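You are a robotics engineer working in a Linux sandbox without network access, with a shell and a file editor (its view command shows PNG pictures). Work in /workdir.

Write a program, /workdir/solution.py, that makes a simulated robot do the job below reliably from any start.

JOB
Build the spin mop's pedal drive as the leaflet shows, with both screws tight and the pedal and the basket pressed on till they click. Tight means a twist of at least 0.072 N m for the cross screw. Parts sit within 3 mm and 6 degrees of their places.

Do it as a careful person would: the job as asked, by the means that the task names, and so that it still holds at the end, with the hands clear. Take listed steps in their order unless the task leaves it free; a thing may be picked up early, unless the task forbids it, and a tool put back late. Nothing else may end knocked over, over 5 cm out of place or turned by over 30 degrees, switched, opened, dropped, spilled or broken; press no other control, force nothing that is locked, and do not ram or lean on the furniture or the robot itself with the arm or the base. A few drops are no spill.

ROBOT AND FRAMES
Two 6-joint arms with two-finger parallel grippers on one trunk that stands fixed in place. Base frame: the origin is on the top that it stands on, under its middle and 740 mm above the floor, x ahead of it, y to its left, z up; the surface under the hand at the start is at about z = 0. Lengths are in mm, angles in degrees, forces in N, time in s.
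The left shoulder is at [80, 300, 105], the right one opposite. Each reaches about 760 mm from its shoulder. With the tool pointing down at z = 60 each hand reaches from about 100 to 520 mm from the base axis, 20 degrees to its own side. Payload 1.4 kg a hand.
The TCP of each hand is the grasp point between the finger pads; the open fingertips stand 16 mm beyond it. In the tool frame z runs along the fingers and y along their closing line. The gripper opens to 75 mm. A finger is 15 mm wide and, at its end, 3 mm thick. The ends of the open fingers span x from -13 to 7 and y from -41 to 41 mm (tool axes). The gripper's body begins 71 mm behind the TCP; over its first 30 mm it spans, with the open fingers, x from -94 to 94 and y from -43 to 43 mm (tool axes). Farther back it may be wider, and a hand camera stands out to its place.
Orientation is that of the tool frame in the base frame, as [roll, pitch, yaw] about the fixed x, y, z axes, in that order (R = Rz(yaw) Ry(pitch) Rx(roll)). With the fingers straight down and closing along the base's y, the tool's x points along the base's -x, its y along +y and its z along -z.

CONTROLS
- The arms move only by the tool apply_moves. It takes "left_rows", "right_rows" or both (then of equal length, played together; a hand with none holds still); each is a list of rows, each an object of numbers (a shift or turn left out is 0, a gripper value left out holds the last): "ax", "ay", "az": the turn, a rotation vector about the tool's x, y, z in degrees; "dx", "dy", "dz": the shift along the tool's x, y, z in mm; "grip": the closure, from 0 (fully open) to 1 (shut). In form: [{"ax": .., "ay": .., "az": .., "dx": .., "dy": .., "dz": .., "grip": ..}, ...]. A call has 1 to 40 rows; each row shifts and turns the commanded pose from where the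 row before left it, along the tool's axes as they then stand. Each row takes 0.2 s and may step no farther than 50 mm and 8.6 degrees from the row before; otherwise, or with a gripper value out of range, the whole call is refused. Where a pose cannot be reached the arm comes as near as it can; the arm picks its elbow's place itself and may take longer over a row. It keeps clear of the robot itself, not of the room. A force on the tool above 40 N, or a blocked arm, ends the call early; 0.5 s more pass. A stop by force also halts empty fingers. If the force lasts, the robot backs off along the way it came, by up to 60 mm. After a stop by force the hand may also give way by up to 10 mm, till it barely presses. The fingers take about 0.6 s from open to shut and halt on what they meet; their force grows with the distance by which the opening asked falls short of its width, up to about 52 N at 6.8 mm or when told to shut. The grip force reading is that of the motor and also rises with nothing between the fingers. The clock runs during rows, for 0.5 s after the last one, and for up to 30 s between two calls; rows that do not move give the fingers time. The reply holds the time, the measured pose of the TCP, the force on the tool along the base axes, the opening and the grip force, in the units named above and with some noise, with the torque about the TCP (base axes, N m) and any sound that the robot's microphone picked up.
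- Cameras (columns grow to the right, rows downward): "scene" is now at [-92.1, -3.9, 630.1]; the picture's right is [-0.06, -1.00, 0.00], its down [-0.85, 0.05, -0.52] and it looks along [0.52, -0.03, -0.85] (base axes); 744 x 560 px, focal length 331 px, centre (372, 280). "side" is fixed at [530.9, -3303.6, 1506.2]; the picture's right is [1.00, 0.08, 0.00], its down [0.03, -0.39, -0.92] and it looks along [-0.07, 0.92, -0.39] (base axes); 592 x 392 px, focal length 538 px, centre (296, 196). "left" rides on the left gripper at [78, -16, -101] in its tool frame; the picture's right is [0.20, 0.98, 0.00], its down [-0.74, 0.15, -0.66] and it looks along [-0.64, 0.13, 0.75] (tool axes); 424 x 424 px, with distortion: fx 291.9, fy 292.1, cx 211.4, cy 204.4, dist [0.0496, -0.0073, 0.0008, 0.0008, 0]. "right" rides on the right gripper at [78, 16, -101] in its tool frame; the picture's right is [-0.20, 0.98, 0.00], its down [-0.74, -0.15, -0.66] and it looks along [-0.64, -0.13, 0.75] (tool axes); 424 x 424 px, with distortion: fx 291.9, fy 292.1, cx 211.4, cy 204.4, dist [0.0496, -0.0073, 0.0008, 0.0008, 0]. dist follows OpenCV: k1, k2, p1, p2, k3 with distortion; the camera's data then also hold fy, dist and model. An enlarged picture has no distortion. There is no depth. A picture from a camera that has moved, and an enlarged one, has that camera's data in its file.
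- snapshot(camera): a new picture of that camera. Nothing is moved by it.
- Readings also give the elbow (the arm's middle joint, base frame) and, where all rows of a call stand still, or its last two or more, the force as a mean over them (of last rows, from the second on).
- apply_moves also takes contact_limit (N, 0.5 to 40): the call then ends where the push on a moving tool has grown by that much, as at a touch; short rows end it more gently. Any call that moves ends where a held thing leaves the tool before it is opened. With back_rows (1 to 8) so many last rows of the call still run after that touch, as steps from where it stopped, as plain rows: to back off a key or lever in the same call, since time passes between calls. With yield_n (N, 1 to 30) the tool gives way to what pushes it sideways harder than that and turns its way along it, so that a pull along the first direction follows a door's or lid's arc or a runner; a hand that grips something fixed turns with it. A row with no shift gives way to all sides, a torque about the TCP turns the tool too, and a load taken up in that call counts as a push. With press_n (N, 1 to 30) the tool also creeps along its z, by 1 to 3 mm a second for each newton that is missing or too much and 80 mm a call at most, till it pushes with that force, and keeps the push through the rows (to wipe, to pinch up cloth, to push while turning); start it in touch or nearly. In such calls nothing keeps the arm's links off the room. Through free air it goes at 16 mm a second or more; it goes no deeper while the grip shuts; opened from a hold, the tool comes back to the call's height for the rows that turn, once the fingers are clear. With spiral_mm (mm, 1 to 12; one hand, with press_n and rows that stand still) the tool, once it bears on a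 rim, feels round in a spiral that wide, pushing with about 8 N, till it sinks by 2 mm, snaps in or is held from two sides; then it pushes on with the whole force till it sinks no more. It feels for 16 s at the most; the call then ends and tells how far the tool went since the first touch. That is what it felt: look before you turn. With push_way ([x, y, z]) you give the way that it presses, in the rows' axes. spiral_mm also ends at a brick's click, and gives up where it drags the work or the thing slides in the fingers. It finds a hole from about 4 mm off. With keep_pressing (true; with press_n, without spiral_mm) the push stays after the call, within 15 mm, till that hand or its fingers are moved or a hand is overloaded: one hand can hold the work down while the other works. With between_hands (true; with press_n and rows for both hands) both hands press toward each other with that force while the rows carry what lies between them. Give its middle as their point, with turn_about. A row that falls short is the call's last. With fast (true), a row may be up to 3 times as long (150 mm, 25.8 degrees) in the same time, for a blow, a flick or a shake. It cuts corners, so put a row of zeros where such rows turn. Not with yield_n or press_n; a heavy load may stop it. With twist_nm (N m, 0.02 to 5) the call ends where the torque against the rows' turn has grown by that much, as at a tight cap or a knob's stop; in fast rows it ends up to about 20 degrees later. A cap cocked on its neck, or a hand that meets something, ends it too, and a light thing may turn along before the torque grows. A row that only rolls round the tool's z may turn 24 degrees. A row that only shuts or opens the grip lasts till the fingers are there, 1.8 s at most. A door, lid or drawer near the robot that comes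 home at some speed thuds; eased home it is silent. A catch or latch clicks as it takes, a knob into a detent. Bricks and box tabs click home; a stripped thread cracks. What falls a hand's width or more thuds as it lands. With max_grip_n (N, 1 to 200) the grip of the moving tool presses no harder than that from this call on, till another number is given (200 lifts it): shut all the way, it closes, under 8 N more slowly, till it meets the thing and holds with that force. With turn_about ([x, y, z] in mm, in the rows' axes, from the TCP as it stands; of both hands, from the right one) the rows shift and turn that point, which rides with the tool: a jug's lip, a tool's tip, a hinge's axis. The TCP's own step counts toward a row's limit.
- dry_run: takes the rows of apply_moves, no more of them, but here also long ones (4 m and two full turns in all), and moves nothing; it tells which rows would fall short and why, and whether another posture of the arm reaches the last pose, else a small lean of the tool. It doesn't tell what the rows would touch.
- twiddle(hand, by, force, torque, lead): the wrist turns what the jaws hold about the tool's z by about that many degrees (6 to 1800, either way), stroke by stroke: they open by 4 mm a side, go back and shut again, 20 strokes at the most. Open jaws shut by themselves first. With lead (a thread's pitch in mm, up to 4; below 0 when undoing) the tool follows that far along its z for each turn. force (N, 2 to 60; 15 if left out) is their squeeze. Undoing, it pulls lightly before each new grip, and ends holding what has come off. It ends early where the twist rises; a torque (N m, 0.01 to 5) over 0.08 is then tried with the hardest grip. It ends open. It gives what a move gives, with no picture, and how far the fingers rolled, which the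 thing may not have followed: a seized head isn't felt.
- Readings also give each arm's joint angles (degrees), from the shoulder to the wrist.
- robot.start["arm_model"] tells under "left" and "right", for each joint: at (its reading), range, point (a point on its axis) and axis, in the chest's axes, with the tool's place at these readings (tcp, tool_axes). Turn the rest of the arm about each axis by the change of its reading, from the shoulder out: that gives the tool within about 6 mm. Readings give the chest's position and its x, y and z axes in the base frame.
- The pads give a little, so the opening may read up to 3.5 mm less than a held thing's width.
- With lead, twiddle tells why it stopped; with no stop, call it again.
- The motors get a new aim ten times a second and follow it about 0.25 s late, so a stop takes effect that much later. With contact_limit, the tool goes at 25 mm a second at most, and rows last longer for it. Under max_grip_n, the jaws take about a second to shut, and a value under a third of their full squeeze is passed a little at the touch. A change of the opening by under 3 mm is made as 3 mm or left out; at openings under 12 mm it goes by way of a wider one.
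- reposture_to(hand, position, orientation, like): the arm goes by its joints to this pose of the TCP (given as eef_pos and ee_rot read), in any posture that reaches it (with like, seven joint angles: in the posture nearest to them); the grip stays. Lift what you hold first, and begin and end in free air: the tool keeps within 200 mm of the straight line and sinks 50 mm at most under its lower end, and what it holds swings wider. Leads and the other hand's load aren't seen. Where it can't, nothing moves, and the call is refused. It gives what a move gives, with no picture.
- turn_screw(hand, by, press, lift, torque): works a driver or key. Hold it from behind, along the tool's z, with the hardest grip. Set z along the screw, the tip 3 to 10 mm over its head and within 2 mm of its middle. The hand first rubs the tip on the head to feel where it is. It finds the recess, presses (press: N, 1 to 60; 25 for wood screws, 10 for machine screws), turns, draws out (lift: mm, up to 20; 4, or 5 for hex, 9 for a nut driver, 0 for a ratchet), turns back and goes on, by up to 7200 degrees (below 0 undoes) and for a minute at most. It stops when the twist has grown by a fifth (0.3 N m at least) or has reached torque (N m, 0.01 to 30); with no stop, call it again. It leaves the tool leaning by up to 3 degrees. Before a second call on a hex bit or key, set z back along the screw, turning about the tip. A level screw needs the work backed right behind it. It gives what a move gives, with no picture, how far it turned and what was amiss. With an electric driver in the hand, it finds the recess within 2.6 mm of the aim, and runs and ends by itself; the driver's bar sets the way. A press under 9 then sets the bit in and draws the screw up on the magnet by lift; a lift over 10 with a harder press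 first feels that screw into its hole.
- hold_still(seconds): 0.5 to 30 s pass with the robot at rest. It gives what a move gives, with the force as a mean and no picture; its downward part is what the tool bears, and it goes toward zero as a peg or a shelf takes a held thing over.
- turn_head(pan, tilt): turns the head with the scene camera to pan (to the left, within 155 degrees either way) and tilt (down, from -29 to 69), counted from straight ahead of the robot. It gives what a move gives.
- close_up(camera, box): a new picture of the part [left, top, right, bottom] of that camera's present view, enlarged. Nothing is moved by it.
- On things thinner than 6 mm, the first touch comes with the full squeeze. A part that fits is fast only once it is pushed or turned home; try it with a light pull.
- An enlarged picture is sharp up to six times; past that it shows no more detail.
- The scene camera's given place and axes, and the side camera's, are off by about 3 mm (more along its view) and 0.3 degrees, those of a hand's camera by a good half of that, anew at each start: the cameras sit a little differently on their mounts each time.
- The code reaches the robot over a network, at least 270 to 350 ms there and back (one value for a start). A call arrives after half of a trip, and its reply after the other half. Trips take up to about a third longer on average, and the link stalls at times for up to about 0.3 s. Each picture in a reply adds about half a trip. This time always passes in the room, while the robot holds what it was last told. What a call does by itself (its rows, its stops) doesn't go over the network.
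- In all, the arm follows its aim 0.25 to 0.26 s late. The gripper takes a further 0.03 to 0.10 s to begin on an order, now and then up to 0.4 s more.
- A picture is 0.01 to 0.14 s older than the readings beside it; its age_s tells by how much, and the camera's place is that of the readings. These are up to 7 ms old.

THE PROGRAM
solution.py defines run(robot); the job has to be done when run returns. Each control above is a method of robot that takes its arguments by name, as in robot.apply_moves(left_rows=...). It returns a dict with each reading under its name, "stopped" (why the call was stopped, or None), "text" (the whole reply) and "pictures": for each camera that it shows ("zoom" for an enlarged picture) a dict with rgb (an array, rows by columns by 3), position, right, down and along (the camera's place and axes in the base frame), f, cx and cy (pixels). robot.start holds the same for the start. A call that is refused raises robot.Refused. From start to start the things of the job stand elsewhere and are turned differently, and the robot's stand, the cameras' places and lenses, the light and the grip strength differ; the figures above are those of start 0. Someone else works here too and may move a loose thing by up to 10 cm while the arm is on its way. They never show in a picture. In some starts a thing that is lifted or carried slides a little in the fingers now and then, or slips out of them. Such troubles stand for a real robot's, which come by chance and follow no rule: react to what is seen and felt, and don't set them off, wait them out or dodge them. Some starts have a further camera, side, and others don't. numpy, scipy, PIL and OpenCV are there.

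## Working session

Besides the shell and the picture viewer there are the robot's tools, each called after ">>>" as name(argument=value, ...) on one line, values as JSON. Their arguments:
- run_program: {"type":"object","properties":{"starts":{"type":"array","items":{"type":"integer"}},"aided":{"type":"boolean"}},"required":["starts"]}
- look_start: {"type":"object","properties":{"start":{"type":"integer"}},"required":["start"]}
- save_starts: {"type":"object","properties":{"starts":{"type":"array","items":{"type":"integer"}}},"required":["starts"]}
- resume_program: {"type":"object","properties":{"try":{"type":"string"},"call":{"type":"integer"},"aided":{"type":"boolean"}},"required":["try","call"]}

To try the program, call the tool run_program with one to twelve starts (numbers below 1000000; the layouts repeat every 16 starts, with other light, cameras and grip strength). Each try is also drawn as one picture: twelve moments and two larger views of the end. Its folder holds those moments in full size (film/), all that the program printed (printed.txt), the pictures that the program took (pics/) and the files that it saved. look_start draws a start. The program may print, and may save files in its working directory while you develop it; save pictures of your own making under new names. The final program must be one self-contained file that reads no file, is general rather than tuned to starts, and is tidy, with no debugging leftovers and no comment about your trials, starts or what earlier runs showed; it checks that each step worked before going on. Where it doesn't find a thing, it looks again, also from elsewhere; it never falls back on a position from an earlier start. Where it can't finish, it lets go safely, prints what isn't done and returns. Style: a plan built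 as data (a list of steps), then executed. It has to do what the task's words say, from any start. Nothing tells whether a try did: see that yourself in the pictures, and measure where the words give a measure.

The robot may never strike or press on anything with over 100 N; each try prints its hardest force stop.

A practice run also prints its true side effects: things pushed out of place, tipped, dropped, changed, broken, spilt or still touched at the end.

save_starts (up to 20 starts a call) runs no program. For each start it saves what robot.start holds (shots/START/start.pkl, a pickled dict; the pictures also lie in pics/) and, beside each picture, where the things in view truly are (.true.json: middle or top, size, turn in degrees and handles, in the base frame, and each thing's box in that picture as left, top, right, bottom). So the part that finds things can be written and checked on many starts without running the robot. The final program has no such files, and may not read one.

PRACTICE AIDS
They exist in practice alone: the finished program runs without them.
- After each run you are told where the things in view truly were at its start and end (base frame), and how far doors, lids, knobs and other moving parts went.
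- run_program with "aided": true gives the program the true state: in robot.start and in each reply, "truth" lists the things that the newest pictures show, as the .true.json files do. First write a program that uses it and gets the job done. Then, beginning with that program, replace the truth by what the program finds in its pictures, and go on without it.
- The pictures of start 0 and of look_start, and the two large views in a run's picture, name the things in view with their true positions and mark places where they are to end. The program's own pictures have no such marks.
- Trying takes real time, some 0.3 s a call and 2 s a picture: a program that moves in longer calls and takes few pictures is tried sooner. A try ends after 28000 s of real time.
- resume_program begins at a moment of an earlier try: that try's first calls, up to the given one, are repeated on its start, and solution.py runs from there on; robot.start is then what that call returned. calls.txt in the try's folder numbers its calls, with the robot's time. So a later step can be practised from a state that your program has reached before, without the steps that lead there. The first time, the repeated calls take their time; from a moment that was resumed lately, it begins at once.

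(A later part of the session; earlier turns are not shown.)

```bash
cd /workdir; ls -la --time-style=full-iso runs/*/printed.txt runs/*/solution.py; grep -v "^left_\|^right_\|^chest" runs/005*/printed.txt
```

```text
-rw-r--r-- 1 agent agent  441 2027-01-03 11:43:56.305740724 +0000 runs/002_start3/printed.txt
-rw-r--r-- 1 agent agent  818 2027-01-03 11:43:55.398767507 +0000 runs/002_start3/solution.py
-rw-r--r-- 1 agent agent 2562 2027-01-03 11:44:34.453742333 +0000 runs/003_start3/printed.txt
-rw-r--r-- 1 agent agent  826 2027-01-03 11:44:16.139717532 +0000 runs/003_start3/solution.py
-rw-r--r-- 1 agent agent 4856 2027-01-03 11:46:32.816046371 +0000 runs/004_start0/printed.txt
-rw-r--r-- 1 agent agent 1062 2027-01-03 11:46:14.986735088 +0000 runs/004_start0/solution.py
-rw-r--r-- 1 agent agent 6812 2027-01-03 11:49:25.720704262 +0000 runs/005_start0/printed.txt
-rw-r--r-- 1 agent agent 3775 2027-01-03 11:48:27.298348785 +0000 runs/005_start0/solution.py
-rw-r--r-- 1 agent agent 6799 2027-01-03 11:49:24.502793281 +0000 runs/005_start10/printed.txt
-rw-r--r-- 1 agent agent 3775 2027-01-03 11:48:27.250869061 +0000 runs/005_start10/solution.py
-rw-r--r-- 1 agent agent 6860 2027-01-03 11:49:25.086734898 +0000 runs/005_start2/printed.txt
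-rw-r--r-- 1 agent agent 3775 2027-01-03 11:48:24.029891067 +0000 runs/005_start2/solution.py
-rw-r--r-- 1 agent agent 6818 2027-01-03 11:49:26.965754671 +0000 runs/005_start7/printed.txt
-rw-r--r-- 1 agent agent 3775 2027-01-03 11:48:24.455348182 +0000 runs/005_start7/solution.py
runs/005_start0/printed.txt:left 1.2 [-0.16  0.06 -0.56  0.4  -0.03  0.25] [350.3, 298.9, 172.2]
runs/005_start0/printed.txt:right 2.5 [ 0.14  0.24 -0.92  0.18  0.19 -0.04] [352.7, -298.7, 173.1]
runs/005_start0/printed.txt:t: 2.5
runs/005_start0/printed.txt:head pan, tilt: [-3.3, 58.7]
runs/005_start0/printed.txt:[0. 0. 0. 0. 0. 0.] [-0.16  0.06 -0.59  0.42 -0.03  0.25] [ 0.16  0.22 -0.71  0.19  0.18 -0.06] None
runs/005_start0/printed.txt:[3. 3. 3. 3. 3. 3.] [ 0.05 -0.36  0.17 -0.7  -0.48 -0.37] [-0.52 -0.62 -0.04 -0.4  -0.11  0.1 ] None
runs/005_start0/printed.txt:[-3. -3. -3. -3. -3. -3.] [0.11 0.48 0.67 0.15 0.49 0.38] [0.48 0.15 0.71 0.34 0.03 0.11] None
runs/005_start0/printed.txt:[-3. -3. -3. -3. -3. -3.] [ 0.67  0.43  0.64  0.25  0.06 -0.2 ] [0.34 0.26 0.6  0.35 0.16 0.28] None
runs/005_start0/printed.txt:[3. 3. 3. 3. 3. 3.] [-0.04 -0.37 -0.16 -0.47 -0.37 -0.25] [-0.22 -0.36 -0.34 -0.11 -0.18 -0.27] None
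runs/005_start0/printed.txt:[3. 3. 3. 3. 3. 3.] [-0.02 -0.6   0.14 -0.74 -0.31 -0.69] [-0.01 -0.45 -0.13 -0.52 -0.31 -0.71] None
runs/005_start0/printed.txt:[0. 0. 0. 0. 0. 0.] [-0.02 -0.51  0.04 -0.64 -0.31 -0.69] [-0.03 -0.43 -0.15 -0.52 -0.31 -0.69] None
runs/005_start0/printed.txt:[0. 0. 0. 0. 0. 0.] [-0.02 -0.51  0.04 -0.64 -0.31 -0.69] [-0.03 -0.43 -0.15 -0.52 -0.31 -0.69] None
runs/005_start0/printed.txt:[-0.2 -0.2 -0.2 -0.2 -0.2 -0.2] [ 0.1  -0.4   0.34 -0.48 -0.15 -0.42] [ 0.14 -0.24  0.06 -0.27 -0.26 -0.46] None
runs/005_start0/printed.txt:[-0.2 -0.2 -0.2 -0.2 -0.2 -0.2] [ 0.04 -0.23  0.43 -0.18  0.01 -0.15] [ 0.09 -0.08  0.27 -0.18 -0.1  -0.2 ] None
runs/005_start0/printed.txt:[-0.2 -0.2 -0.2 -0.2 -0.2 -0.2] [ 0.12 -0.11  0.58 -0.01  0.16 -0.04] [ 0.19  0.06  0.43 -0.03  0.05 -0.11] None
runs/005_start0/printed.txt:[-0.2 -0.2 -0.2 -0.2 -0.2 -0.2] [ 0.26 -0.04  0.56 -0.02  0.21  0.02] [ 0.3   0.16  0.6   0.04  0.18 -0.12] None
runs/005_start0/printed.txt:[-0.2 -0.2 -0.2 -0.2 -0.2 -0.2] [ 0.45  0.11  0.64  0.09 -0.05  0.04] [0.24 0.22 0.67 0.06 0.25 0.04] None
runs/005_start0/printed.txt:[-0.2 -0.2 -0.2 -0.2 -0.2 -0.2] [ 0.42  0.21  0.61 -0.05  0.08 -0.13] [ 0.26  0.4   0.41  0.16 -0.01  0.02] None
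runs/005_start0/printed.txt:[-0.2 -0.2 -0.2 -0.2 -0.2 -0.2] [0.33 0.39 0.63 0.1  0.23 0.05] [ 0.22  0.46  0.62 -0.06  0.15  0.16] None
runs/005_start0/printed.txt:[-0.2 -0.2 -0.2 -0.2 -0.2 -0.2] [0.15 0.49 0.71 0.07 0.38 0.13] [0.2  0.44 0.6  0.13 0.31 0.28] None
runs/005_start0/printed.txt:[-0.2 -0.2 -0.2 -0.2 -0.2 -0.2] [0.32 0.58 0.36 0.17 0.14 0.16] [0.06 0.58 0.59 0.25 0.46 0.41] None
runs/005_start0/printed.txt:[-0.2 -0.2 -0.2 -0.2 -0.2 -0.2] [ 0.25  0.54  0.47  0.23  0.23 -0.07] [ 0.26  0.44  0.77  0.12 -0.09 -0.18] None
runs/005_start0/printed.txt:[-0.2 -0.2 -0.2 -0.2 -0.2 -0.2] [0.13 0.66 0.53 0.3  0.4  0.15] [ 0.29  0.48  0.46  0.14  0.18 -0.01] None
runs/005_start0/printed.txt:[-0.2 -0.2 -0.2 -0.2 -0.2 -0.2] [0.24 0.67 0.29 0.17 0.16 0.24] [0.11 0.48 0.51 0.24 0.35 0.17] None
runs/005_start0/printed.txt:[-0.2 -0.2 -0.2 -0.2 -0.2 -0.2] [0.2  0.62 0.44 0.22 0.32 0.38] [-0.    0.48  0.55  0.26  0.5   0.28] None
runs/005_start0/printed.txt:[-0.2 -0.2 -0.2 -0.2 -0.2 -0.2] [0.02 0.72 0.48 0.32 0.4  0.16] [ 0.19  0.55  0.46  0.21  0.08 -0.01] None
runs/005_start0/printed.txt:[0.2 0.2 0.2 0.2 0.2 0.2] [-0.13  0.57  0.31  0.09  0.35  0.01] [ 0.16  0.24  0.26  0.06 -0.06 -0.08] None
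runs/005_start0/printed.txt:[0.2 0.2 0.2 0.2 0.2 0.2] [-0.03  0.38  0.22 -0.08  0.21 -0.09] [-0.02  0.12  0.08  0.01 -0.1  -0.2 ] None
runs/005_start0/printed.txt:[0.2 0.2 0.2 0.2 0.2 0.2] [-0.14  0.19  0.14 -0.26  0.07 -0.18] [ 0.03 -0.07  0.02 -0.18 -0.33 -0.25] None
runs/005_start0/printed.txt:[0.2 0.2 0.2 0.2 0.2 0.2] [-0.09  0.11 -0.06 -0.12 -0.08 -0.33] [-0.19 -0.16 -0.07 -0.23 -0.03 -0.13] None
runs/005_start0/printed.txt:[0.2 0.2 0.2 0.2 0.2 0.2] [-0.01 -0.03 -0.25 -0.15 -0.22 -0.41] [-0.17 -0.15 -0.26 -0.11 -0.19 -0.25] None
runs/005_start0/printed.txt:[0.2 0.2 0.2 0.2 0.2 0.2] [ 0.05 -0.26 -0.19 -0.32 -0.37 -0.57] [-0.16 -0.22 -0.37 -0.07 -0.32 -0.26] None
runs/005_start0/printed.txt:[0.2 0.2 0.2 0.2 0.2 0.2] [ 0.02 -0.35 -0.2  -0.35 -0.15 -0.25] [-0.14 -0.41 -0.11 -0.27 -0.1   0.01] None
runs/005_start0/printed.txt:[0.2 0.2 0.2 0.2 0.2 0.2] [-0.08 -0.57  0.05 -0.52 -0.18 -0.24] [-0.33 -0.47 -0.24 -0.32 -0.12  0.1 ] None
runs/005_start0/printed.txt:[0.2 0.2 0.2 0.2 0.2 0.2] [-0.12 -0.25 -0.11 -0.23 -0.36 -0.4 ] [-0.22 -0.32 -0.23 -0.04 -0.32 -0.1 ] None
runs/005_start0/printed.txt:[0.2 0.2 0.2 0.2 0.2 0.2] [ 0.01 -0.16 -0.32 -0.04 -0.17 -0.14] [-0.05 -0.2  -0.46 -0.06 -0.18 -0.28] None
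runs/005_start0/printed.txt:[0.2 0.2 0.2 0.2 0.2 0.2] [-0.05 -0.13 -0.44 -0.19 -0.22 -0.28] [-0.09 -0.38 -0.39 -0.19 -0.21 -0.24] None
runs/005_start0/printed.txt:[0.2 0.2 0.2 0.2 0.2 0.2] [ 0.1  -0.28 -0.39 -0.24 -0.39 -0.42] [-0.09 -0.42 -0.29 -0.29 -0.37 -0.34] None
runs/005_start0/printed.txt:[0.2 0.2 0.2 0.2 0.2 0.2] [-0.09 -0.3  -0.54 -0.19 -0.1  -0.23] [-0.04 -0.14 -0.4  -0.1  -0.14 -0.38] None
runs/005_start0/printed.txt:[0.2 0.2 0.2 0.2 0.2 0.2] [-0.24 -0.43 -0.4  -0.16 -0.18 -0.38] [-0.18 -0.26 -0.52 -0.2  -0.3  -0.53] None
runs/005_start0/printed.txt:[-0.5 -0.5 -0.5 -0.5 -0.5 -0.5] [-0.1   0.04  0.08  0.3   0.24  0.19] [0.01 0.21 0.02 0.19 0.23 0.17] None
runs/005_start0/printed.txt:[-0.5 -0.5 -0.5 -0.5 -0.5 -0.5] [0.19 0.52 0.52 0.24 0.13 0.39] [0.18 0.45 0.39 0.44 0.1  0.2 ] None
runs/005_start0/printed.txt:[-0.5 -0.5 -0.5 -0.5 -0.5 -0.5] [0.32 0.71 0.15 0.39 0.19 0.25] [0.06 0.65 0.05 0.54 0.18 0.22] None
runs/005_start0/printed.txt:[-0.5 -0.5 -0.5 -0.5 -0.5 -0.5] [0.4  0.47 0.54 0.41 0.02 0.18] [0.11 0.44 0.41 0.27 0.03 0.17] None
runs/005_start0/printed.txt:[-0.5 -0.5 -0.5 -0.5 -0.5 -0.5] [0.33 0.48 0.18 0.35 0.02 0.06] [0.19 0.45 0.66 0.31 0.47 0.3 ] None
runs/005_start0/printed.txt:[-0.5 -0.5 -0.5 -0.5 -0.5 -0.5] [0.27 0.5  0.36 0.35 0.5  0.42] [0.25 0.48 0.59 0.43 0.18 0.34] None
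runs/005_start0/printed.txt:[  0. -25.  15.   0.   0.   0.] [ 0.05  0.46 -0.4   0.24  0.02  0.05] [ 0.2   0.18 -0.71 -0.86  0.05  0.09] None
runs/005_start0/printed.txt:[3. 3. 3. 3. 3. 3.] [-0.29 -0.22 -0.67 -0.1  -0.28 -0.33] [-0.68  0.09 -0.54 -0.21  0.07  0.24] None
runs/005_start0/printed.txt:[-3. -3. -3. -3. -3. -3.] [0.47 0.26 0.49 0.34 0.09 0.21] [0.07 0.06 0.72 0.32 0.33 0.3 ] None
runs/005_start0/printed.txt:[-3. -3. -3. -3. -3. -3.] [ 0.26  0.14  0.5  -0.04  0.04  0.03] [0.08 0.33 0.3  0.45 0.31 0.25] None
runs/005_start0/printed.txt:[3. 3. 3. 3. 3. 3.] [-0.18 -0.15 -0.38 -0.47 -0.19 -0.38] [-0.48 -0.05 -0.37 -0.49  0.   -0.2 ] None
runs/005_start0/printed.txt:[  0.   0.   0. -40.   0.   0.] [-0.2  -0.23  0.37  0.26  0.07  0.13] [-0.24 -0.04 -0.25  0.78  0.27 -0.11] None
runs/005_start0/printed.txt:[3. 3. 3. 3. 3. 3.] [-0.32 -0.64 -0.02 -0.61 -0.17 -0.29] [-0.02 -0.33 -0.27 -0.37 -0.47 -0.32] None
runs/005_start0/printed.txt:[-3. -3. -3. -3. -3. -3.] [0.05 0.05 0.93 0.22 0.45 0.42] [ 0.5   0.15  0.73  0.81 -0.22  0.09] None
runs/005_start0/printed.txt:[-3. -3. -3. -3. -3. -3.] [ 0.6   0.21  0.67  0.46 -0.27  0.2 ] [ 0.41  0.08  0.62  0.64 -0.1   0.31] None
runs/005_start0/printed.txt:[3. 3. 3. 3. 3. 3.] [-0.04 -0.48  0.11 -0.93 -0.37 -0.43] [-0.47 -0.1  -0.25 -0.65  0.11 -0.18] None
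runs/005_start0/printed.txt:[ 0.  0.  0. 40. 35. 60.] [-0.07  0.07  0.18 -0.36 -0.18 -0.05] [ 0.05  0.17 -0.28 -0.39 -0.32 -0.67] None
runs/005_start0/printed.txt:[3. 3. 3. 3. 3. 3.] [-0.21 -0.38 -0.38 -0.25 -0.56 -0.53] [-0.2  -0.28 -0.3  -0.05 -0.29 -0.08] None
runs/005_start0/printed.txt:[-3. -3. -3. -3. -3. -3.] [ 0.64  0.43  0.27  0.34  0.25 -0.14] [ 0.36  0.17  0.46  0.52  0.2  -0.  ] None
runs/005_start0/printed.txt:[-3. -3. -3. -3. -3. -3.] [ 0.62  0.39  0.2   0.54  0.11 -0.11] [0.16 0.05 0.79 0.28 0.2  0.14] None
runs/005_start0/printed.txt:[3. 3. 3. 3. 3. 3.] [-0.69  0.14 -0.72  0.33 -0.04  0.39] [-0.23 -0.52 -0.36 -0.14 -0.29 -0.04] None
runs/005_start10/printed.txt:left 1.2 [-0.24  0.18 -0.62  0.25 -0.01  0.33] [351.3, 298.5, 172.0]
runs/005_start10/printed.txt:right 2.4 [ 0.14  0.2  -0.37  0.16  0.04  0.16] [350.8, -299.3, 170.7]
runs/005_start10/printed.txt:t: 2.4
runs/005_start10/printed.txt:head pan, tilt: [-4.0, 55.5]
runs/005_start10/printed.txt:[0. 0. 0. 0. 0. 0.] [-0.22  0.15 -0.6   0.25 -0.02  0.31] [ 0.12  0.24 -0.37  0.23  0.05  0.18] None
runs/005_start10/printed.txt:[3. 3. 3. 3. 3. 3.] [-0.48 -0.53 -0.13 -0.3  -0.04 -0.04] [-0.3  -0.35 -0.35 -0.37 -0.05 -0.22] None
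runs/005_start10/printed.txt:[-3. -3. -3. -3. -3. -3.] [-0.11  0.31  0.51  0.39  0.52  0.49] [0.09 0.46 0.57 0.37 0.47 0.3 ] None
runs/005_start10/printed.txt:[-3. -3. -3. -3. -3. -3.] [0.09 0.41 0.55 0.24 0.38 0.34] [ 0.29  0.31  0.91  0.2   0.23 -0.04] None
runs/005_start10/printed.txt:[3. 3. 3. 3. 3. 3.] [-0.29 -0.51 -0.39 -0.2  -0.31 -0.39] [-0.32 -0.62  0.05 -0.33 -0.31 -0.37] None
runs/005_start10/printed.txt:[3. 3. 3. 3. 3. 3.] [-0.21 -0.39 -0.28 -0.23 -0.48 -0.41] [-0.09 -0.67 -0.39 -0.23 -0.37 -0.43] None
runs/005_start10/printed.txt:[0. 0. 0. 0. 0. 0.] [-0.15 -0.27 -0.33 -0.19 -0.38 -0.36] [-0.01 -0.69 -0.06 -0.34 -0.28 -0.41] None
runs/005_start10/printed.txt:[0. 0. 0. 0. 0. 0.] [-0.15 -0.27 -0.33 -0.19 -0.38 -0.36] [-0.01 -0.69 -0.06 -0.34 -0.28 -0.41] None
runs/005_start10/printed.txt:[-0.2 -0.2 -0.2 -0.2 -0.2 -0.2] [ 0.04 -0.19 -0.13 -0.02 -0.34 -0.25] [ 0.13 -0.31  0.05 -0.07 -0.24 -0.25] None
runs/005_start10/printed.txt:[-0.2 -0.2 -0.2 -0.2 -0.2 -0.2] [-0.04 -0.01  0.02  0.1  -0.2  -0.18] [ 0.11 -0.12  0.14  0.1  -0.08 -0.03] None
runs/005_start10/printed.txt:[-0.2 -0.2 -0.2 -0.2 -0.2 -0.2] [ 0.18  0.15  0.11 -0.01 -0.03  0.  ] [ 0.19  0.03  0.27  0.15  0.05 -0.11] None
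runs/005_start10/printed.txt:[-0.2 -0.2 -0.2 -0.2 -0.2 -0.2] [ 0.18  0.33  0.23  0.13  0.09 -0.1 ] [ 0.35  0.1   0.47 -0.07  0.2  -0.07] None
runs/005_start10/printed.txt:[-0.2 -0.2 -0.2 -0.2 -0.2 -0.2] [0.28 0.4  0.41 0.13 0.24 0.01] [0.24 0.35 0.35 0.16 0.36 0.14] None
runs/005_start10/printed.txt:[-0.2 -0.2 -0.2 -0.2 -0.2 -0.2] [0.26 0.4  0.49 0.01 0.42 0.22] [0.37 0.42 0.42 0.24 0.11 0.21] None
runs/005_start10/printed.txt:[-0.2 -0.2 -0.2 -0.2 -0.2 -0.2] [ 0.54  0.3   0.62 -0.11  0.13 -0.06] [ 0.3   0.39  0.47  0.16  0.13 -0.02] None
runs/005_start10/printed.txt:[-0.2 -0.2 -0.2 -0.2 -0.2 -0.2] [ 0.35  0.41  0.77 -0.01  0.29  0.13] [0.25 0.45 0.45 0.17 0.31 0.23] None
runs/005_start10/printed.txt:[-0.2 -0.2 -0.2 -0.2 -0.2 -0.2] [0.37 0.48 0.5  0.02 0.13 0.11] [0.24 0.6  0.54 0.07 0.46 0.34] None
runs/005_start10/printed.txt:[-0.2 -0.2 -0.2 -0.2 -0.2 -0.2] [ 0.27  0.32  0.43 -0.01  0.19  0.21] [ 0.39  0.54  0.49  0.21  0.04 -0.01] None
runs/005_start10/printed.txt:[-0.2 -0.2 -0.2 -0.2 -0.2 -0.2] [ 0.3   0.25  0.58 -0.04  0.34  0.27] [0.12 0.52 0.68 0.29 0.19 0.06] None
runs/005_start10/printed.txt:[-0.2 -0.2 -0.2 -0.2 -0.2 -0.2] [0.07 0.31 0.62 0.11 0.49 0.4 ] [0.12 0.46 0.81 0.17 0.36 0.26] None
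runs/005_start10/printed.txt:[-0.2 -0.2 -0.2 -0.2 -0.2 -0.2] [0.18 0.41 0.5  0.26 0.05 0.  ] [0.11 0.34 0.66 0.17 0.46 0.07] None
runs/005_start10/printed.txt:[-0.2 -0.2 -0.2 -0.2 -0.2 -0.2] [0.2  0.51 0.36 0.35 0.21 0.18] [0.22 0.58 0.56 0.38 0.18 0.06] None
runs/005_start10/printed.txt:[0.2 0.2 0.2 0.2 0.2 0.2] [0.07 0.23 0.28 0.16 0.08 0.11] [ 0.13  0.36  0.48  0.13  0.04 -0.05] None
runs/005_start10/printed.txt:[0.2 0.2 0.2 0.2 0.2 0.2] [ 0.1   0.15  0.05  0.02 -0.09 -0.12] [ 0.05  0.26  0.28 -0.02 -0.   -0.17] None
runs/005_start10/printed.txt:[0.2 0.2 0.2 0.2 0.2 0.2] [ 0.08  0.01 -0.08 -0.05 -0.22 -0.2 ] [ 0.04  0.07  0.18 -0.17 -0.24 -0.26] None
runs/005_start10/printed.txt:[0.2 0.2 0.2 0.2 0.2 0.2] [ 0.16 -0.13 -0.22 -0.12 -0.36 -0.28] [ 0.   -0.05  0.01 -0.24 -0.28 -0.32] None
runs/005_start10/printed.txt:[0.2 0.2 0.2 0.2 0.2 0.2] [-0.04 -0.24 -0.27 -0.2   0.03 -0.18] [-0.11 -0.15  0.04 -0.31 -0.02 -0.41] None
runs/005_start10/printed.txt:[0.2 0.2 0.2 0.2 0.2 0.2] [-0.07 -0.38 -0.43 -0.25 -0.23 -0.35] [-0.15 -0.15 -0.1  -0.21 -0.13 -0.27] None
runs/005_start10/printed.txt:[0.2 0.2 0.2 0.2 0.2 0.2] [-0.1  -0.39 -0.15 -0.16 -0.28 -0.42] [ 0.02 -0.38  0.22 -0.36 -0.39 -0.45] None
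runs/005_start10/printed.txt:[0.2 0.2 0.2 0.2 0.2 0.2] [-0.02 -0.37 -0.18 -0.2  -0.5  -0.3 ] [-0.03 -0.38  0.06 -0.32  0.03 -0.09] None
runs/005_start10/printed.txt:[0.2 0.2 0.2 0.2 0.2 0.2] [-0.14 -0.5  -0.04 -0.25 -0.25 -0.38] [-0.16 -0.58  0.01 -0.52 -0.12 -0.26] None
runs/005_start10/printed.txt:[0.2 0.2 0.2 0.2 0.2 0.2] [-0.08 -0.55 -0.2  -0.28 -0.38 -0.34] [-0.28 -0.48 -0.18 -0.37 -0.3  -0.45] None
runs/005_start10/printed.txt:[0.2 0.2 0.2 0.2 0.2 0.2] [-0.36 -0.38 -0.3  -0.28 -0.03 -0.36] [-0.17 -0.59 -0.11 -0.37 -0.41 -0.25] None
runs/005_start10/printed.txt:[0.2 0.2 0.2 0.2 0.2 0.2] [-0.3  -0.13 -0.32  0.05 -0.18 -0.22] [-0.25 -0.31 -0.22 -0.27 -0.07 -0.27] None
runs/005_start10/printed.txt:[0.2 0.2 0.2 0.2 0.2 0.2] [-0.19 -0.13 -0.35  0.14 -0.35 -0.33] [-0.19 -0.45 -0.26 -0.43 -0.29 -0.13] None
runs/005_start10/printed.txt:[0.2 0.2 0.2 0.2 0.2 0.2] [-0.32 -0.26 -0.39 -0.   -0.05  0.  ] [-0.15 -0.36 -0.24 -0.28 -0.37 -0.27] None
runs/005_start10/printed.txt:[-0.5 -0.5 -0.5 -0.5 -0.5 -0.5] [-0.17  0.25  0.02  0.06  0.36  0.35] [0.06 0.16 0.17 0.19 0.04 0.22] None
runs/005_start10/printed.txt:[-0.5 -0.5 -0.5 -0.5 -0.5 -0.5] [0.12 0.49 0.34 0.07 0.35 0.46] [0.16 0.59 0.33 0.37 0.43 0.42] None
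runs/005_start10/printed.txt:[-0.5 -0.5 -0.5 -0.5 -0.5 -0.5] [0.34 0.47 0.61 0.07 0.17 0.14] [0.15 0.6  0.26 0.48 0.28 0.23] None
runs/005_start10/printed.txt:[-0.5 -0.5 -0.5 -0.5 -0.5 -0.5] [ 0.35  0.55  0.39  0.28 -0.    0.04] [0.11 0.39 0.26 0.28 0.15 0.27] None
runs/005_start10/printed.txt:[-0.5 -0.5 -0.5 -0.5 -0.5 -0.5] [0.14 0.65 0.16 0.4  0.46 0.24] [0.09 0.24 0.61 0.16 0.1  0.38] None
< truncated lines 122-145 >
...  0.08  0.48  0.34] None
runs/005_start2/printed.txt:[3. 3. 3. 3. 3. 3.] [-0.53 -0.32 -0.75  0.07 -0.22 -0.06] [-0.19 -0.43  0.06 -0.82 -0.09 -0.3 ] None
runs/005_start2/printed.txt:[3. 3. 3. 3. 3. 3.] [-0.34 -0.33 -0.96  0.22 -0.25 -0.18] [-0.41 -0.55  0.03 -0.77 -0.17 -0.41] None
runs/005_start2/printed.txt:[0. 0. 0. 0. 0. 0.] [-0.33 -0.43 -0.87  0.12 -0.24 -0.19] [-0.4  -0.52  0.08 -0.74 -0.17 -0.41] None
runs/005_start2/printed.txt:[0. 0. 0. 0. 0. 0.] [-0.33 -0.43 -0.87  0.12 -0.24 -0.19] [-0.4  -0.52  0.08 -0.74 -0.17 -0.41] None
runs/005_start2/printed.txt:[-0.2 -0.2 -0.2 -0.2 -0.2 -0.2] [-0.12 -0.14 -0.43  0.15 -0.11 -0.09] [-0.22 -0.24  0.22 -0.41 -0.04 -0.29] None
runs/005_start2/printed.txt:[-0.2 -0.2 -0.2 -0.2 -0.2 -0.2] [ 0.02  0.03 -0.3   0.29  0.02 -0.03] [-0.02 -0.12  0.4  -0.27 -0.01 -0.29] None
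runs/005_start2/printed.txt:[-0.2 -0.2 -0.2 -0.2 -0.2 -0.2] [ 0.1   0.08 -0.06  0.14  0.15 -0.22] [ 0.04  0.03  0.53 -0.19  0.16 -0.06] None
runs/005_start2/printed.txt:[-0.2 -0.2 -0.2 -0.2 -0.2 -0.2] [ 0.14  0.31 -0.02  0.32  0.3  -0.06] [ 0.02  0.14  0.66 -0.09  0.32  0.16] None
runs/005_start2/printed.txt:[-0.2 -0.2 -0.2 -0.2 -0.2 -0.2] [ 0.23  0.41  0.16  0.17  0.43 -0.15] [0.03 0.37 0.37 0.11 0.36 0.15] None
runs/005_start2/printed.txt:[-0.2 -0.2 -0.2 -0.2 -0.2 -0.2] [ 0.29  0.31  0.34 -0.26  0.49 -0.11] [0.14 0.31 0.54 0.05 0.42 0.24] None
runs/005_start2/printed.txt:[-0.2 -0.2 -0.2 -0.2 -0.2 -0.2] [ 0.49  0.43  0.49 -0.11  0.12 -0.11] [ 0.27  0.18  0.59 -0.05  0.34  0.01] None
runs/005_start2/printed.txt:[-0.2 -0.2 -0.2 -0.2 -0.2 -0.2] [ 0.39  0.24  0.64 -0.21  0.3   0.09] [ 0.3   0.36  0.37  0.02 -0.02 -0.02] None
runs/005_start2/printed.txt:[-0.2 -0.2 -0.2 -0.2 -0.2 -0.2] [ 0.27  0.37  0.66 -0.03  0.4  -0.09] [0.2  0.53 0.38 0.19 0.14 0.18] None
runs/005_start2/printed.txt:[-0.2 -0.2 -0.2 -0.2 -0.2 -0.2] [0.23 0.48 0.7  0.08 0.57 0.15] [0.18 0.53 0.47 0.14 0.1  0.3 ] None
runs/005_start2/printed.txt:[-0.2 -0.2 -0.2 -0.2 -0.2 -0.2] [0.28 0.47 0.75 0.17 0.08 0.  ] [0.08 0.51 0.68 0.1  0.17 0.5 ] None
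runs/005_start2/printed.txt:[-0.2 -0.2 -0.2 -0.2 -0.2 -0.2] [0.45 0.41 0.81 0.01 0.04 0.13] [0.01 0.41 0.69 0.13 0.1  0.46] None
runs/005_start2/printed.txt:[-0.2 -0.2 -0.2 -0.2 -0.2 -0.2] [ 0.35  0.56  0.76  0.15  0.13 -0.06] [ 0.18  0.4   0.78  0.09 -0.08  0.4 ] None
runs/005_start2/printed.txt:[-0.2 -0.2 -0.2 -0.2 -0.2 -0.2] [0.33 0.45 0.4  0.16 0.09 0.05] [0.03 0.41 0.58 0.03 0.13 0.24] None
runs/005_start2/printed.txt:[0.2 0.2 0.2 0.2 0.2 0.2] [ 0.38  0.3   0.13  0.13 -0.06 -0.1 ] [ 0.02  0.22 -0.03  0.08 -0.02  0.06] None
runs/005_start2/printed.txt:[0.2 0.2 0.2 0.2 0.2 0.2] [ 0.11  0.15 -0.02 -0.02 -0.11 -0.23] [ 0.11  0.08 -0.18 -0.08 -0.2  -0.23] None
runs/005_start2/printed.txt:[0.2 0.2 0.2 0.2 0.2 0.2] [ 0.01 -0.07 -0.07 -0.19 -0.31 -0.14] [ 0.01 -0.05 -0.32 -0.17 -0.22 -0.23] None
runs/005_start2/printed.txt:[0.2 0.2 0.2 0.2 0.2 0.2] [ 0.04 -0.11 -0.03 -0.33 -0.34 -0.17] [ 0.11 -0.15 -0.27 -0.16 -0.37 -0.34] None
runs/005_start2/printed.txt:[0.2 0.2 0.2 0.2 0.2 0.2] [-0.11 -0.3  -0.14 -0.27 -0.1  -0.31] [ 0.2  -0.29 -0.39 -0.25 -0.41 -0.42] None
runs/005_start2/printed.txt:[0.2 0.2 0.2 0.2 0.2 0.2] [-0.27 -0.44 -0.12 -0.4  -0.23 -0.35] [ 0.09 -0.28 -0.11 -0.19 -0.39 -0.61] None
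runs/005_start2/printed.txt:[0.2 0.2 0.2 0.2 0.2 0.2] [-0.26 -0.12 -0.3  -0.18 -0.24 -0.17] [-0.08 -0.51  0.12 -0.42 -0.45 -0.25] None
runs/005_start2/printed.txt:[0.2 0.2 0.2 0.2 0.2 0.2] [-0.16 -0.26 -0.07 -0.32 -0.48 -0.17] [-0.02 -0.52  0.02 -0.45 -0.21 -0.4 ] None
runs/005_start2/printed.txt:[0.2 0.2 0.2 0.2 0.2 0.2] [-0.29 -0.48  0.01 -0.51 -0.24 -0.33] [-0.17 -0.35 -0.02 -0.43 -0.18 -0.55] None
runs/005_start2/printed.txt:[0.2 0.2 0.2 0.2 0.2 0.2] [-0.47 -0.13 -0.19 -0.09 -0.23  0.14] [-0.26 -0.5  -0.16 -0.56 -0.18 -0.37] None
runs/005_start2/printed.txt:[0.2 0.2 0.2 0.2 0.2 0.2] [-0.16 -0.21 -0.36 -0.19 -0.39 -0.07] [-0.14 -0.37 -0.27 -0.52 -0.21 -0.28] None
runs/005_start2/printed.txt:[0.2 0.2 0.2 0.2 0.2 0.2] [-0.29 -0.36 -0.05 -0.28 -0.13  0.06] [-0.25 -0.37 -0.38 -0.37 -0.28 -0.47] None
runs/005_start2/printed.txt:[0.2 0.2 0.2 0.2 0.2 0.2] [-0.08 -0.48 -0.22 -0.33 -0.29 -0.15] [-0.18 -0.19 -0.57 -0.18 -0.22 -0.34] None
runs/005_start2/printed.txt:[0.2 0.2 0.2 0.2 0.2 0.2] [-0.31 -0.34 -0.14 -0.2  -0.26 -0.11] [-0.15 -0.19 -0.64  0.06 -0.25 -0.07] None
runs/005_start2/printed.txt:[-0.5 -0.5 -0.5 -0.5 -0.5 -0.5] [ 0.09  0.14  0.37 -0.    0.02  0.09] [-0.    0.3  -0.18  0.51  0.15  0.38] None
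runs/005_start2/printed.txt:[-0.5 -0.5 -0.5 -0.5 -0.5 -0.5] [0.33 0.28 0.56 0.24 0.31 0.25] [ 0.    0.74 -0.01  0.47  0.34  0.47] None
runs/005_start2/printed.txt:[-0.5 -0.5 -0.5 -0.5 -0.5 -0.5] [0.32 0.5  0.44 0.41 0.38 0.26] [0.1  0.8  0.13 0.62 0.21 0.47] None
runs/005_start2/printed.txt:[-0.5 -0.5 -0.5 -0.5 -0.5 -0.5] [0.38 0.49 0.16 0.58 0.31 0.1 ] [0.04 0.12 0.42 0.29 0.28 0.44] None
runs/005_start2/printed.txt:[-0.5 -0.5 -0.5 -0.5 -0.5 -0.5] [0.09 0.31 0.52 0.58 0.59 0.39] [ 0.19  0.48 -0.14  0.57  0.18  0.29] None
runs/005_start2/printed.txt:[-0.5 -0.5 -0.5 -0.5 -0.5 -0.5] [0.02 0.27 0.76 0.48 0.59 0.37] [0.21 0.48 0.3  0.41 0.27 0.29] None
runs/005_start2/printed.txt:[  0. -25.  15.   0.   0.   0.] [-0.27  0.14 -0.29 -0.04  0.26  0.34] [ 0.13  0.77 -0.99  0.61  0.03  0.07] None
runs/005_start2/printed.txt:[3. 3. 3. 3. 3. 3.] [-0.46 -0.13 -0.32 -0.42 -0.09  0.31] [-0.39 -0.27  0.14 -0.75 -0.2  -0.05] None
runs/005_start2/printed.txt:[-3. -3. -3. -3. -3. -3.] [-0.24  0.55  0.19  0.26  0.66  0.58] [ 0.27 -0.03  0.82  0.31  0.24  0.31] None
runs/005_start2/printed.txt:[-3. -3. -3. -3. -3. -3.] [-0.43  0.38  0.78 -0.2   0.6   0.85] [ 0.74 -0.02  0.8   0.43  0.01 -0.4 ] None
runs/005_start2/printed.txt:[3. 3. 3. 3. 3. 3.] [-1.04 -0.08  0.02 -1.04 -0.    0.4 ] [ 0.45 -0.43  0.   -0.57 -0.63 -1.3 ] None
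runs/005_start2/printed.txt:[  0.   0.   0. -40.   0.   0.] [-0.19  0.33 -0.29  0.75 -0.   -0.05] [ 0.06  0.24 -0.07  0.43 -0.37  0.02] None
runs/005_start2/printed.txt:[3. 3. 3. 3. 3. 3.] [-0.79  0.16 -1.28 -0.02  0.42 -0.02] [-0.15 -0.19 -0.55 -0.32 -0.3  -0.48] None
runs/005_start2/printed.txt:[-3. -3. -3. -3. -3. -3.] [-0.22  1.17 -0.81  1.04  0.74  0.37] [-0.16  0.56 -0.13  0.97  0.44  0.52] None
runs/005_start2/printed.txt:[-3. -3. -3. -3. -3. -3.] [ 0.58  0.69 -0.36  0.97 -0.02 -0.  ] [-0.18  0.6  -0.07  1.2   0.76  0.52] None
runs/005_start2/printed.txt:[3. 3. 3. 3. 3. 3.] [-0.   -0.19 -0.8   0.09 -0.41 -0.41] [-0.46 -0.49 -0.29 -0.22  0.01 -0.22] None
runs/005_start2/printed.txt:[ 0.  0.  0. 40. 35. 60.] [-0.01 -0.04 -0.27 -0.39 -0.63 -0.63] [ 0.22 -0.38  0.47 -1.01 -0.81 -1.16] None
runs/005_start2/printed.txt:[3. 3. 3. 3. 3. 3.] [-0.35 -0.17 -0.46 -0.35 -0.43 -0.18] [-0.23 -0.44 -0.33 -0.37 -0.5  -0.45] None
runs/005_start2/printed.txt:[-3. -3. -3. -3. -3. -3.] [0.24 0.4  0.29 0.47 0.48 0.36] [0.4  0.57 0.03 0.46 0.19 0.21] None
runs/005_start2/printed.txt:[-3. -3. -3. -3. -3. -3.] [ 0.26  0.42  0.33  0.03 -0.21 -0.3 ] [ 0.61  0.75  0.15  0.17 -0.1   0.07] None
runs/005_start2/printed.txt:[3. 3. 3. 3. 3. 3.] [ 0.08 -0.15 -0.25 -0.9  -0.69 -0.39] [-0.51  0.4  -0.91 -0.18 -0.04 -0.02] None
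runs/005_start7/printed.txt:left 1.2 [-0.18 -0.19 -0.16  0.15 -0.03  0.27] [349.7, 298.8, 171.6]
runs/005_start7/printed.txt:right 2.6 [ 0.2  -0.   -0.44  0.55 -0.   -0.39] [349.2, -298.7, 171.9]
runs/005_start7/printed.txt:t: 2.6
runs/005_start7/printed.txt:head pan, tilt: [8.8, 50.6]
runs/005_start7/printed.txt:[0. 0. 0. 0. 0. 0.] [-0.2  -0.19 -0.16  0.15 -0.02  0.29] [ 0.14 -0.   -0.44  0.55  0.01 -0.33] None
runs/005_start7/printed.txt:[3. 3. 3. 3. 3. 3.] [-0.22 -0.63 -0.27 -0.37 -0.24 -0.2 ] [-0.39 -0.38 -0.24 -0.34 -0.15 -0.13] None
runs/005_start7/printed.txt:[-3. -3. -3. -3. -3. -3.] [0.26 0.52 0.3  0.29 0.16 0.23] [ 0.15  0.25  1.04 -0.09  0.38  0.34] None
runs/005_start7/printed.txt:[-3. -3. -3. -3. -3. -3.] [0.31 0.61 0.07 0.53 0.13 0.23] [0.07 0.54 0.5  0.36 0.23 0.44] None
runs/005_start7/printed.txt:[3. 3. 3. 3. 3. 3.] [-0.05 -0.48 -0.24 -0.48 -0.1  -0.33] [-0.14 -0.23 -0.53 -0.34 -0.24 -0.16] None
runs/005_start7/printed.txt:[3. 3. 3. 3. 3. 3.] [-0.36 -0.36 -0.7  -0.02 -0.27 -0.36] [-0.02 -0.71 -0.28 -0.4  -0.29 -0.59] None
runs/005_start7/printed.txt:[0. 0. 0. 0. 0. 0.] [-0.36 -0.36 -0.7  -0.02 -0.27 -0.36] [-0.03 -0.74 -0.27 -0.38 -0.3  -0.69] None
runs/005_start7/printed.txt:[0. 0. 0. 0. 0. 0.] [-0.36 -0.36 -0.7  -0.02 -0.27 -0.36] [-0.03 -0.74 -0.27 -0.38 -0.3  -0.69] None
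runs/005_start7/printed.txt:[-0.2 -0.2 -0.2 -0.2 -0.2 -0.2] [ 0.05 -0.19 -0.27  0.02 -0.14 -0.27] [-0.03 -0.2  -0.14 -0.09 -0.14 -0.28] None
runs/005_start7/printed.txt:[-0.2 -0.2 -0.2 -0.2 -0.2 -0.2] [ 0.08 -0.09 -0.01  0.12  0.02 -0.1 ] [ 0.05 -0.15  0.06  0.    0.01 -0.17] None
runs/005_start7/printed.txt:[-0.2 -0.2 -0.2 -0.2 -0.2 -0.2] [ 0.11  0.07  0.08  0.22  0.16 -0.03] [ 0.13 -0.02  0.14  0.14  0.16 -0.04] None
runs/005_start7/printed.txt:[-0.2 -0.2 -0.2 -0.2 -0.2 -0.2] [ 0.19  0.21  0.25 -0.06  0.01 -0.01] [ 0.3   0.25  0.23  0.3  -0.04 -0.31] None
runs/005_start7/printed.txt:[-0.2 -0.2 -0.2 -0.2 -0.2 -0.2] [0.28 0.4  0.34 0.11 0.16 0.11] [ 0.3   0.37  0.4   0.35 -0.11 -0.31] None
runs/005_start7/printed.txt:[-0.2 -0.2 -0.2 -0.2 -0.2 -0.2] [0.27 0.48 0.33 0.07 0.12 0.21] [ 0.2   0.47  0.52  0.28  0.06 -0.12] None
runs/005_start7/printed.txt:[-0.2 -0.2 -0.2 -0.2 -0.2 -0.2] [ 0.39  0.49  0.33 -0.11  0.12 -0.11] [ 0.37  0.61  0.31  0.38 -0.11 -0.19] None
runs/005_start7/printed.txt:[-0.2 -0.2 -0.2 -0.2 -0.2 -0.2] [ 0.28  0.56  0.32  0.07  0.17 -0.  ] [ 0.3   0.68  0.36  0.51 -0.15 -0.02] None
runs/005_start7/printed.txt:[-0.2 -0.2 -0.2 -0.2 -0.2 -0.2] [ 0.14  0.38  0.35 -0.02  0.34  0.14] [ 0.3   0.25  0.52 -0.08 -0.06  0.08] None
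runs/005_start7/printed.txt:[-0.2 -0.2 -0.2 -0.2 -0.2 -0.2] [0.23 0.52 0.25 0.07 0.28 0.15] [0.17 0.4  0.37 0.07 0.09 0.21] None
runs/005_start7/printed.txt:[-0.2 -0.2 -0.2 -0.2 -0.2 -0.2] [0.2  0.67 0.19 0.13 0.35 0.37] [0.19 0.59 0.3  0.2  0.02 0.19] None
runs/005_start7/printed.txt:[-0.2 -0.2 -0.2 -0.2 -0.2 -0.2] [ 0.17  0.39  0.33 -0.09  0.37  0.2 ] [ 0.25  0.63  0.42  0.07 -0.06  0.13] None
runs/005_start7/printed.txt:[-0.2 -0.2 -0.2 -0.2 -0.2 -0.2] [0.23 0.55 0.49 0.04 0.3  0.25] [0.09 0.54 0.57 0.07 0.12 0.38] None
runs/005_start7/printed.txt:[-0.2 -0.2 -0.2 -0.2 -0.2 -0.2] [0.11 0.42 0.55 0.05 0.29 0.07] [0.22 0.52 0.46 0.04 0.07 0.45] None
runs/005_start7/printed.txt:[0.2 0.2 0.2 0.2 0.2 0.2] [ 0.16  0.17  0.55 -0.25  0.05 -0.08] [ 0.12  0.42  0.29 -0.04 -0.13  0.06] None
runs/005_start7/printed.txt:[0.2 0.2 0.2 0.2 0.2 0.2] [-0.    0.07  0.37 -0.32  0.02 -0.12] [ 0.1   0.35  0.01 -0.14 -0.17 -0.02] None
runs/005_start7/printed.txt:[0.2 0.2 0.2 0.2 0.2 0.2] [ 0.1  -0.09  0.24 -0.29 -0.25 -0.32] [-0.06  0.11  0.02 -0.35  0.02  0.03] None
runs/005_start7/printed.txt:[0.2 0.2 0.2 0.2 0.2 0.2] [-0.1  -0.18  0.11 -0.3  -0.09 -0.42] [ 0.04 -0.09 -0.08 -0.4  -0.24 -0.16] None
runs/005_start7/printed.txt:[0.2 0.2 0.2 0.2 0.2 0.2] [-0.02 -0.23 -0.13 -0.06 -0.28 -0.2 ] [-0.28 -0.14  0.03 -0.4  -0.05 -0.05] None
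runs/005_start7/printed.txt:[0.2 0.2 0.2 0.2 0.2 0.2] [-0.28 -0.33 -0.26 -0.07 -0.14 -0.34] [-0.19 -0.24 -0.05 -0.17 -0.22 -0.23] None
runs/005_start7/printed.txt:[0.2 0.2 0.2 0.2 0.2 0.2] [-0.26 -0.41 -0.32 -0.27 -0.11 -0.07] [-0.11 -0.29 -0.1  -0.21 -0.07 -0.31] None
runs/005_start7/printed.txt:[0.2 0.2 0.2 0.2 0.2 0.2] [-0.19 -0.24 -0.08 -0.12 -0.2  -0.24] [-0.33 -0.37 -0.21 -0.27 -0.1  -0.3 ] None
runs/005_start7/printed.txt:[0.2 0.2 0.2 0.2 0.2 0.2] [-0.2  -0.3  -0.01 -0.16 -0.09  0.08] [-0.22 -0.47 -0.31 -0.3  -0.11 -0.2 ] None
runs/005_start7/printed.txt:[0.2 0.2 0.2 0.2 0.2 0.2] [-0.14 -0.41  0.03 -0.25 -0.27 -0.19] [-0.18 -0.4  -0.32 -0.1  -0.19 -0.35] None
runs/005_start7/printed.txt:[0.2 0.2 0.2 0.2 0.2 0.2] [-0.16 -0.33 -0.13  0.09 -0.34 -0.26] [-0.17 -0.53 -0.4  -0.23 -0.19 -0.16] None
runs/005_start7/printed.txt:[0.2 0.2 0.2 0.2 0.2 0.2] [-0.24 -0.53 -0.1  -0.17 -0.28 -0.38] [-0.15 -0.28 -0.48 -0.23 -0.26 -0.27] None
runs/005_start7/printed.txt:[0.2 0.2 0.2 0.2 0.2 0.2] [-0.21 -0.43 -0.29 -0.12 -0.21 -0.2 ] [-0.18 -0.31 -0.33 -0.2  -0.21 -0.24] None
runs/005_start7/printed.txt:[0.2 0.2 0.2 0.2 0.2 0.2] [-0.26 -0.47 -0.35 -0.16 -0.17 -0.36] [-0.24 -0.45 -0.17 -0.27 -0.28 -0.38] None
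runs/005_start7/printed.txt:[-0.5 -0.5 -0.5 -0.5 -0.5 -0.5] [ 0.13 -0.03  0.16  0.06 -0.08 -0.05] [ 0.13  0.15  0.19  0.27  0.1  -0.05] None
runs/005_start7/printed.txt:[-0.5 -0.5 -0.5 -0.5 -0.5 -0.5] [0.1  0.55 0.54 0.3  0.32 0.38] [0.2  0.66 0.3  0.22 0.21 0.28] None
runs/005_start7/printed.txt:[-0.5 -0.5 -0.5 -0.5 -0.5 -0.5] [0.23 0.62 0.54 0.19 0.3  0.34] [ 0.35  0.48  0.62  0.04  0.04 -0.06] None
runs/005_start7/printed.txt:[-0.5 -0.5 -0.5 -0.5 -0.5 -0.5] [0.35 0.72 0.41 0.39 0.16 0.43] [0.01 0.45 0.52 0.27 0.56 0.37] None
runs/005_start7/printed.txt:[-0.5 -0.5 -0.5 -0.5 -0.5 -0.5] [0.22 0.54 0.49 0.38 0.2  0.45] [0.16 0.8  0.28 0.34 0.2  0.42] None
runs/005_start7/printed.txt:[-0.5 -0.5 -0.5 -0.5 -0.5 -0.5] [0.26 0.75 0.14 0.41 0.18 0.33] [0.28 0.77 0.22 0.51 0.15 0.21] None
runs/005_start7/printed.txt:[  0. -25.  15.   0.   0.   0.] [ 0.07  0.49 -0.64  0.65  0.25  0.12] [ 0.33  0.59 -0.65  0.76 -0.01 -0.03] None
runs/005_start7/printed.txt:[3. 3. 3. 3. 3. 3.] [-0.24 -0.58 -0.11 -0.59 -0.15 -0.29] [ 0.09 -0.03 -0.66 -0.22 -0.44 -0.5 ] None
runs/005_start7/printed.txt:[-3. -3. -3. -3. -3. -3.] [0.06 0.3  0.69 0.01 0.56 0.58] [0.01 0.32 0.35 0.34 0.32 0.73] None
runs/005_start7/printed.txt:[-3. -3. -3. -3. -3. -3.] [0.1  0.13 0.71 0.33 0.43 0.56] [-0.39 -0.04  1.04  0.37  0.54  0.72] None
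runs/005_start7/printed.txt:[3. 3. 3. 3. 3. 3.] [-0.38 -0.34 -0.45 -0.31 -0.11 -0.02] [-0.65 -0.47 -0.36 -0.17 -0.02 -0.05] None
runs/005_start7/printed.txt:[  0.   0.   0. -40.   0.   0.] [-0.14 -0.18 -0.09  0.86  0.07 -0.16] [ 0.11 -0.12  0.11  1.02 -0.26 -0.18] None
runs/005_start7/printed.txt:[3. 3. 3. 3. 3. 3.] [-0.38  0.07 -0.8  -0.54 -0.18 -0.42] [-0.11  0.01 -0.72 -0.36 -0.33 -0.5 ] None
runs/005_start7/printed.txt:[-3. -3. -3. -3. -3. -3.] [0.31 0.3  0.21 0.59 0.02 0.3 ] [0.03 0.26 0.84 0.2  0.18 0.39] None
runs/005_start7/printed.txt:[-3. -3. -3. -3. -3. -3.] [-0.13  0.28  0.36  0.86  0.74  0.33] [ 0.54  0.1   0.84  0.49 -0.1   0.14] None
runs/005_start7/printed.txt:[3. 3. 3. 3. 3. 3.] [-0.03 -0.45 -0.35 -0.51 -0.55 -0.59] [-0.27 -0.32 -0.44 -0.34 -0.09 -0.22] None
runs/005_start7/printed.txt:[ 0.  0.  0. 40. 35. 60.] [ 0.    0.01 -0.15  0.02 -0.46 -0.31] [-0.34 -0.07 -0.02 -0.23 -0.01  0.07] None
runs/005_start7/printed.txt:[3. 3. 3. 3. 3. 3.] [-0.01 -0.54 -0.37 -0.3  -0.64 -0.5 ] [ 0.01 -0.72 -0.23 -0.46 -0.5  -0.71] None
runs/005_start7/printed.txt:[-3. -3. -3. -3. -3. -3.] [ 0.72  0.12  0.53  0.16 -0.13 -0.54] [0.14 0.51 0.06 1.07 0.46 0.59] None
runs/005_start7/printed.txt:[-3. -3. -3. -3. -3. -3.] [0.31 0.29 0.21 0.39 0.2  0.02] [-0.12  0.48  0.12  0.83  0.46  0.57] None
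runs/005_start7/printed.txt:[3. 3. 3. 3. 3. 3.] [-0.35 -0.15 -0.41 -0.34 -0.17 -0.26] [ 0.13 -0.41 -0.03 -0.69 -0.59 -0.79] None
```

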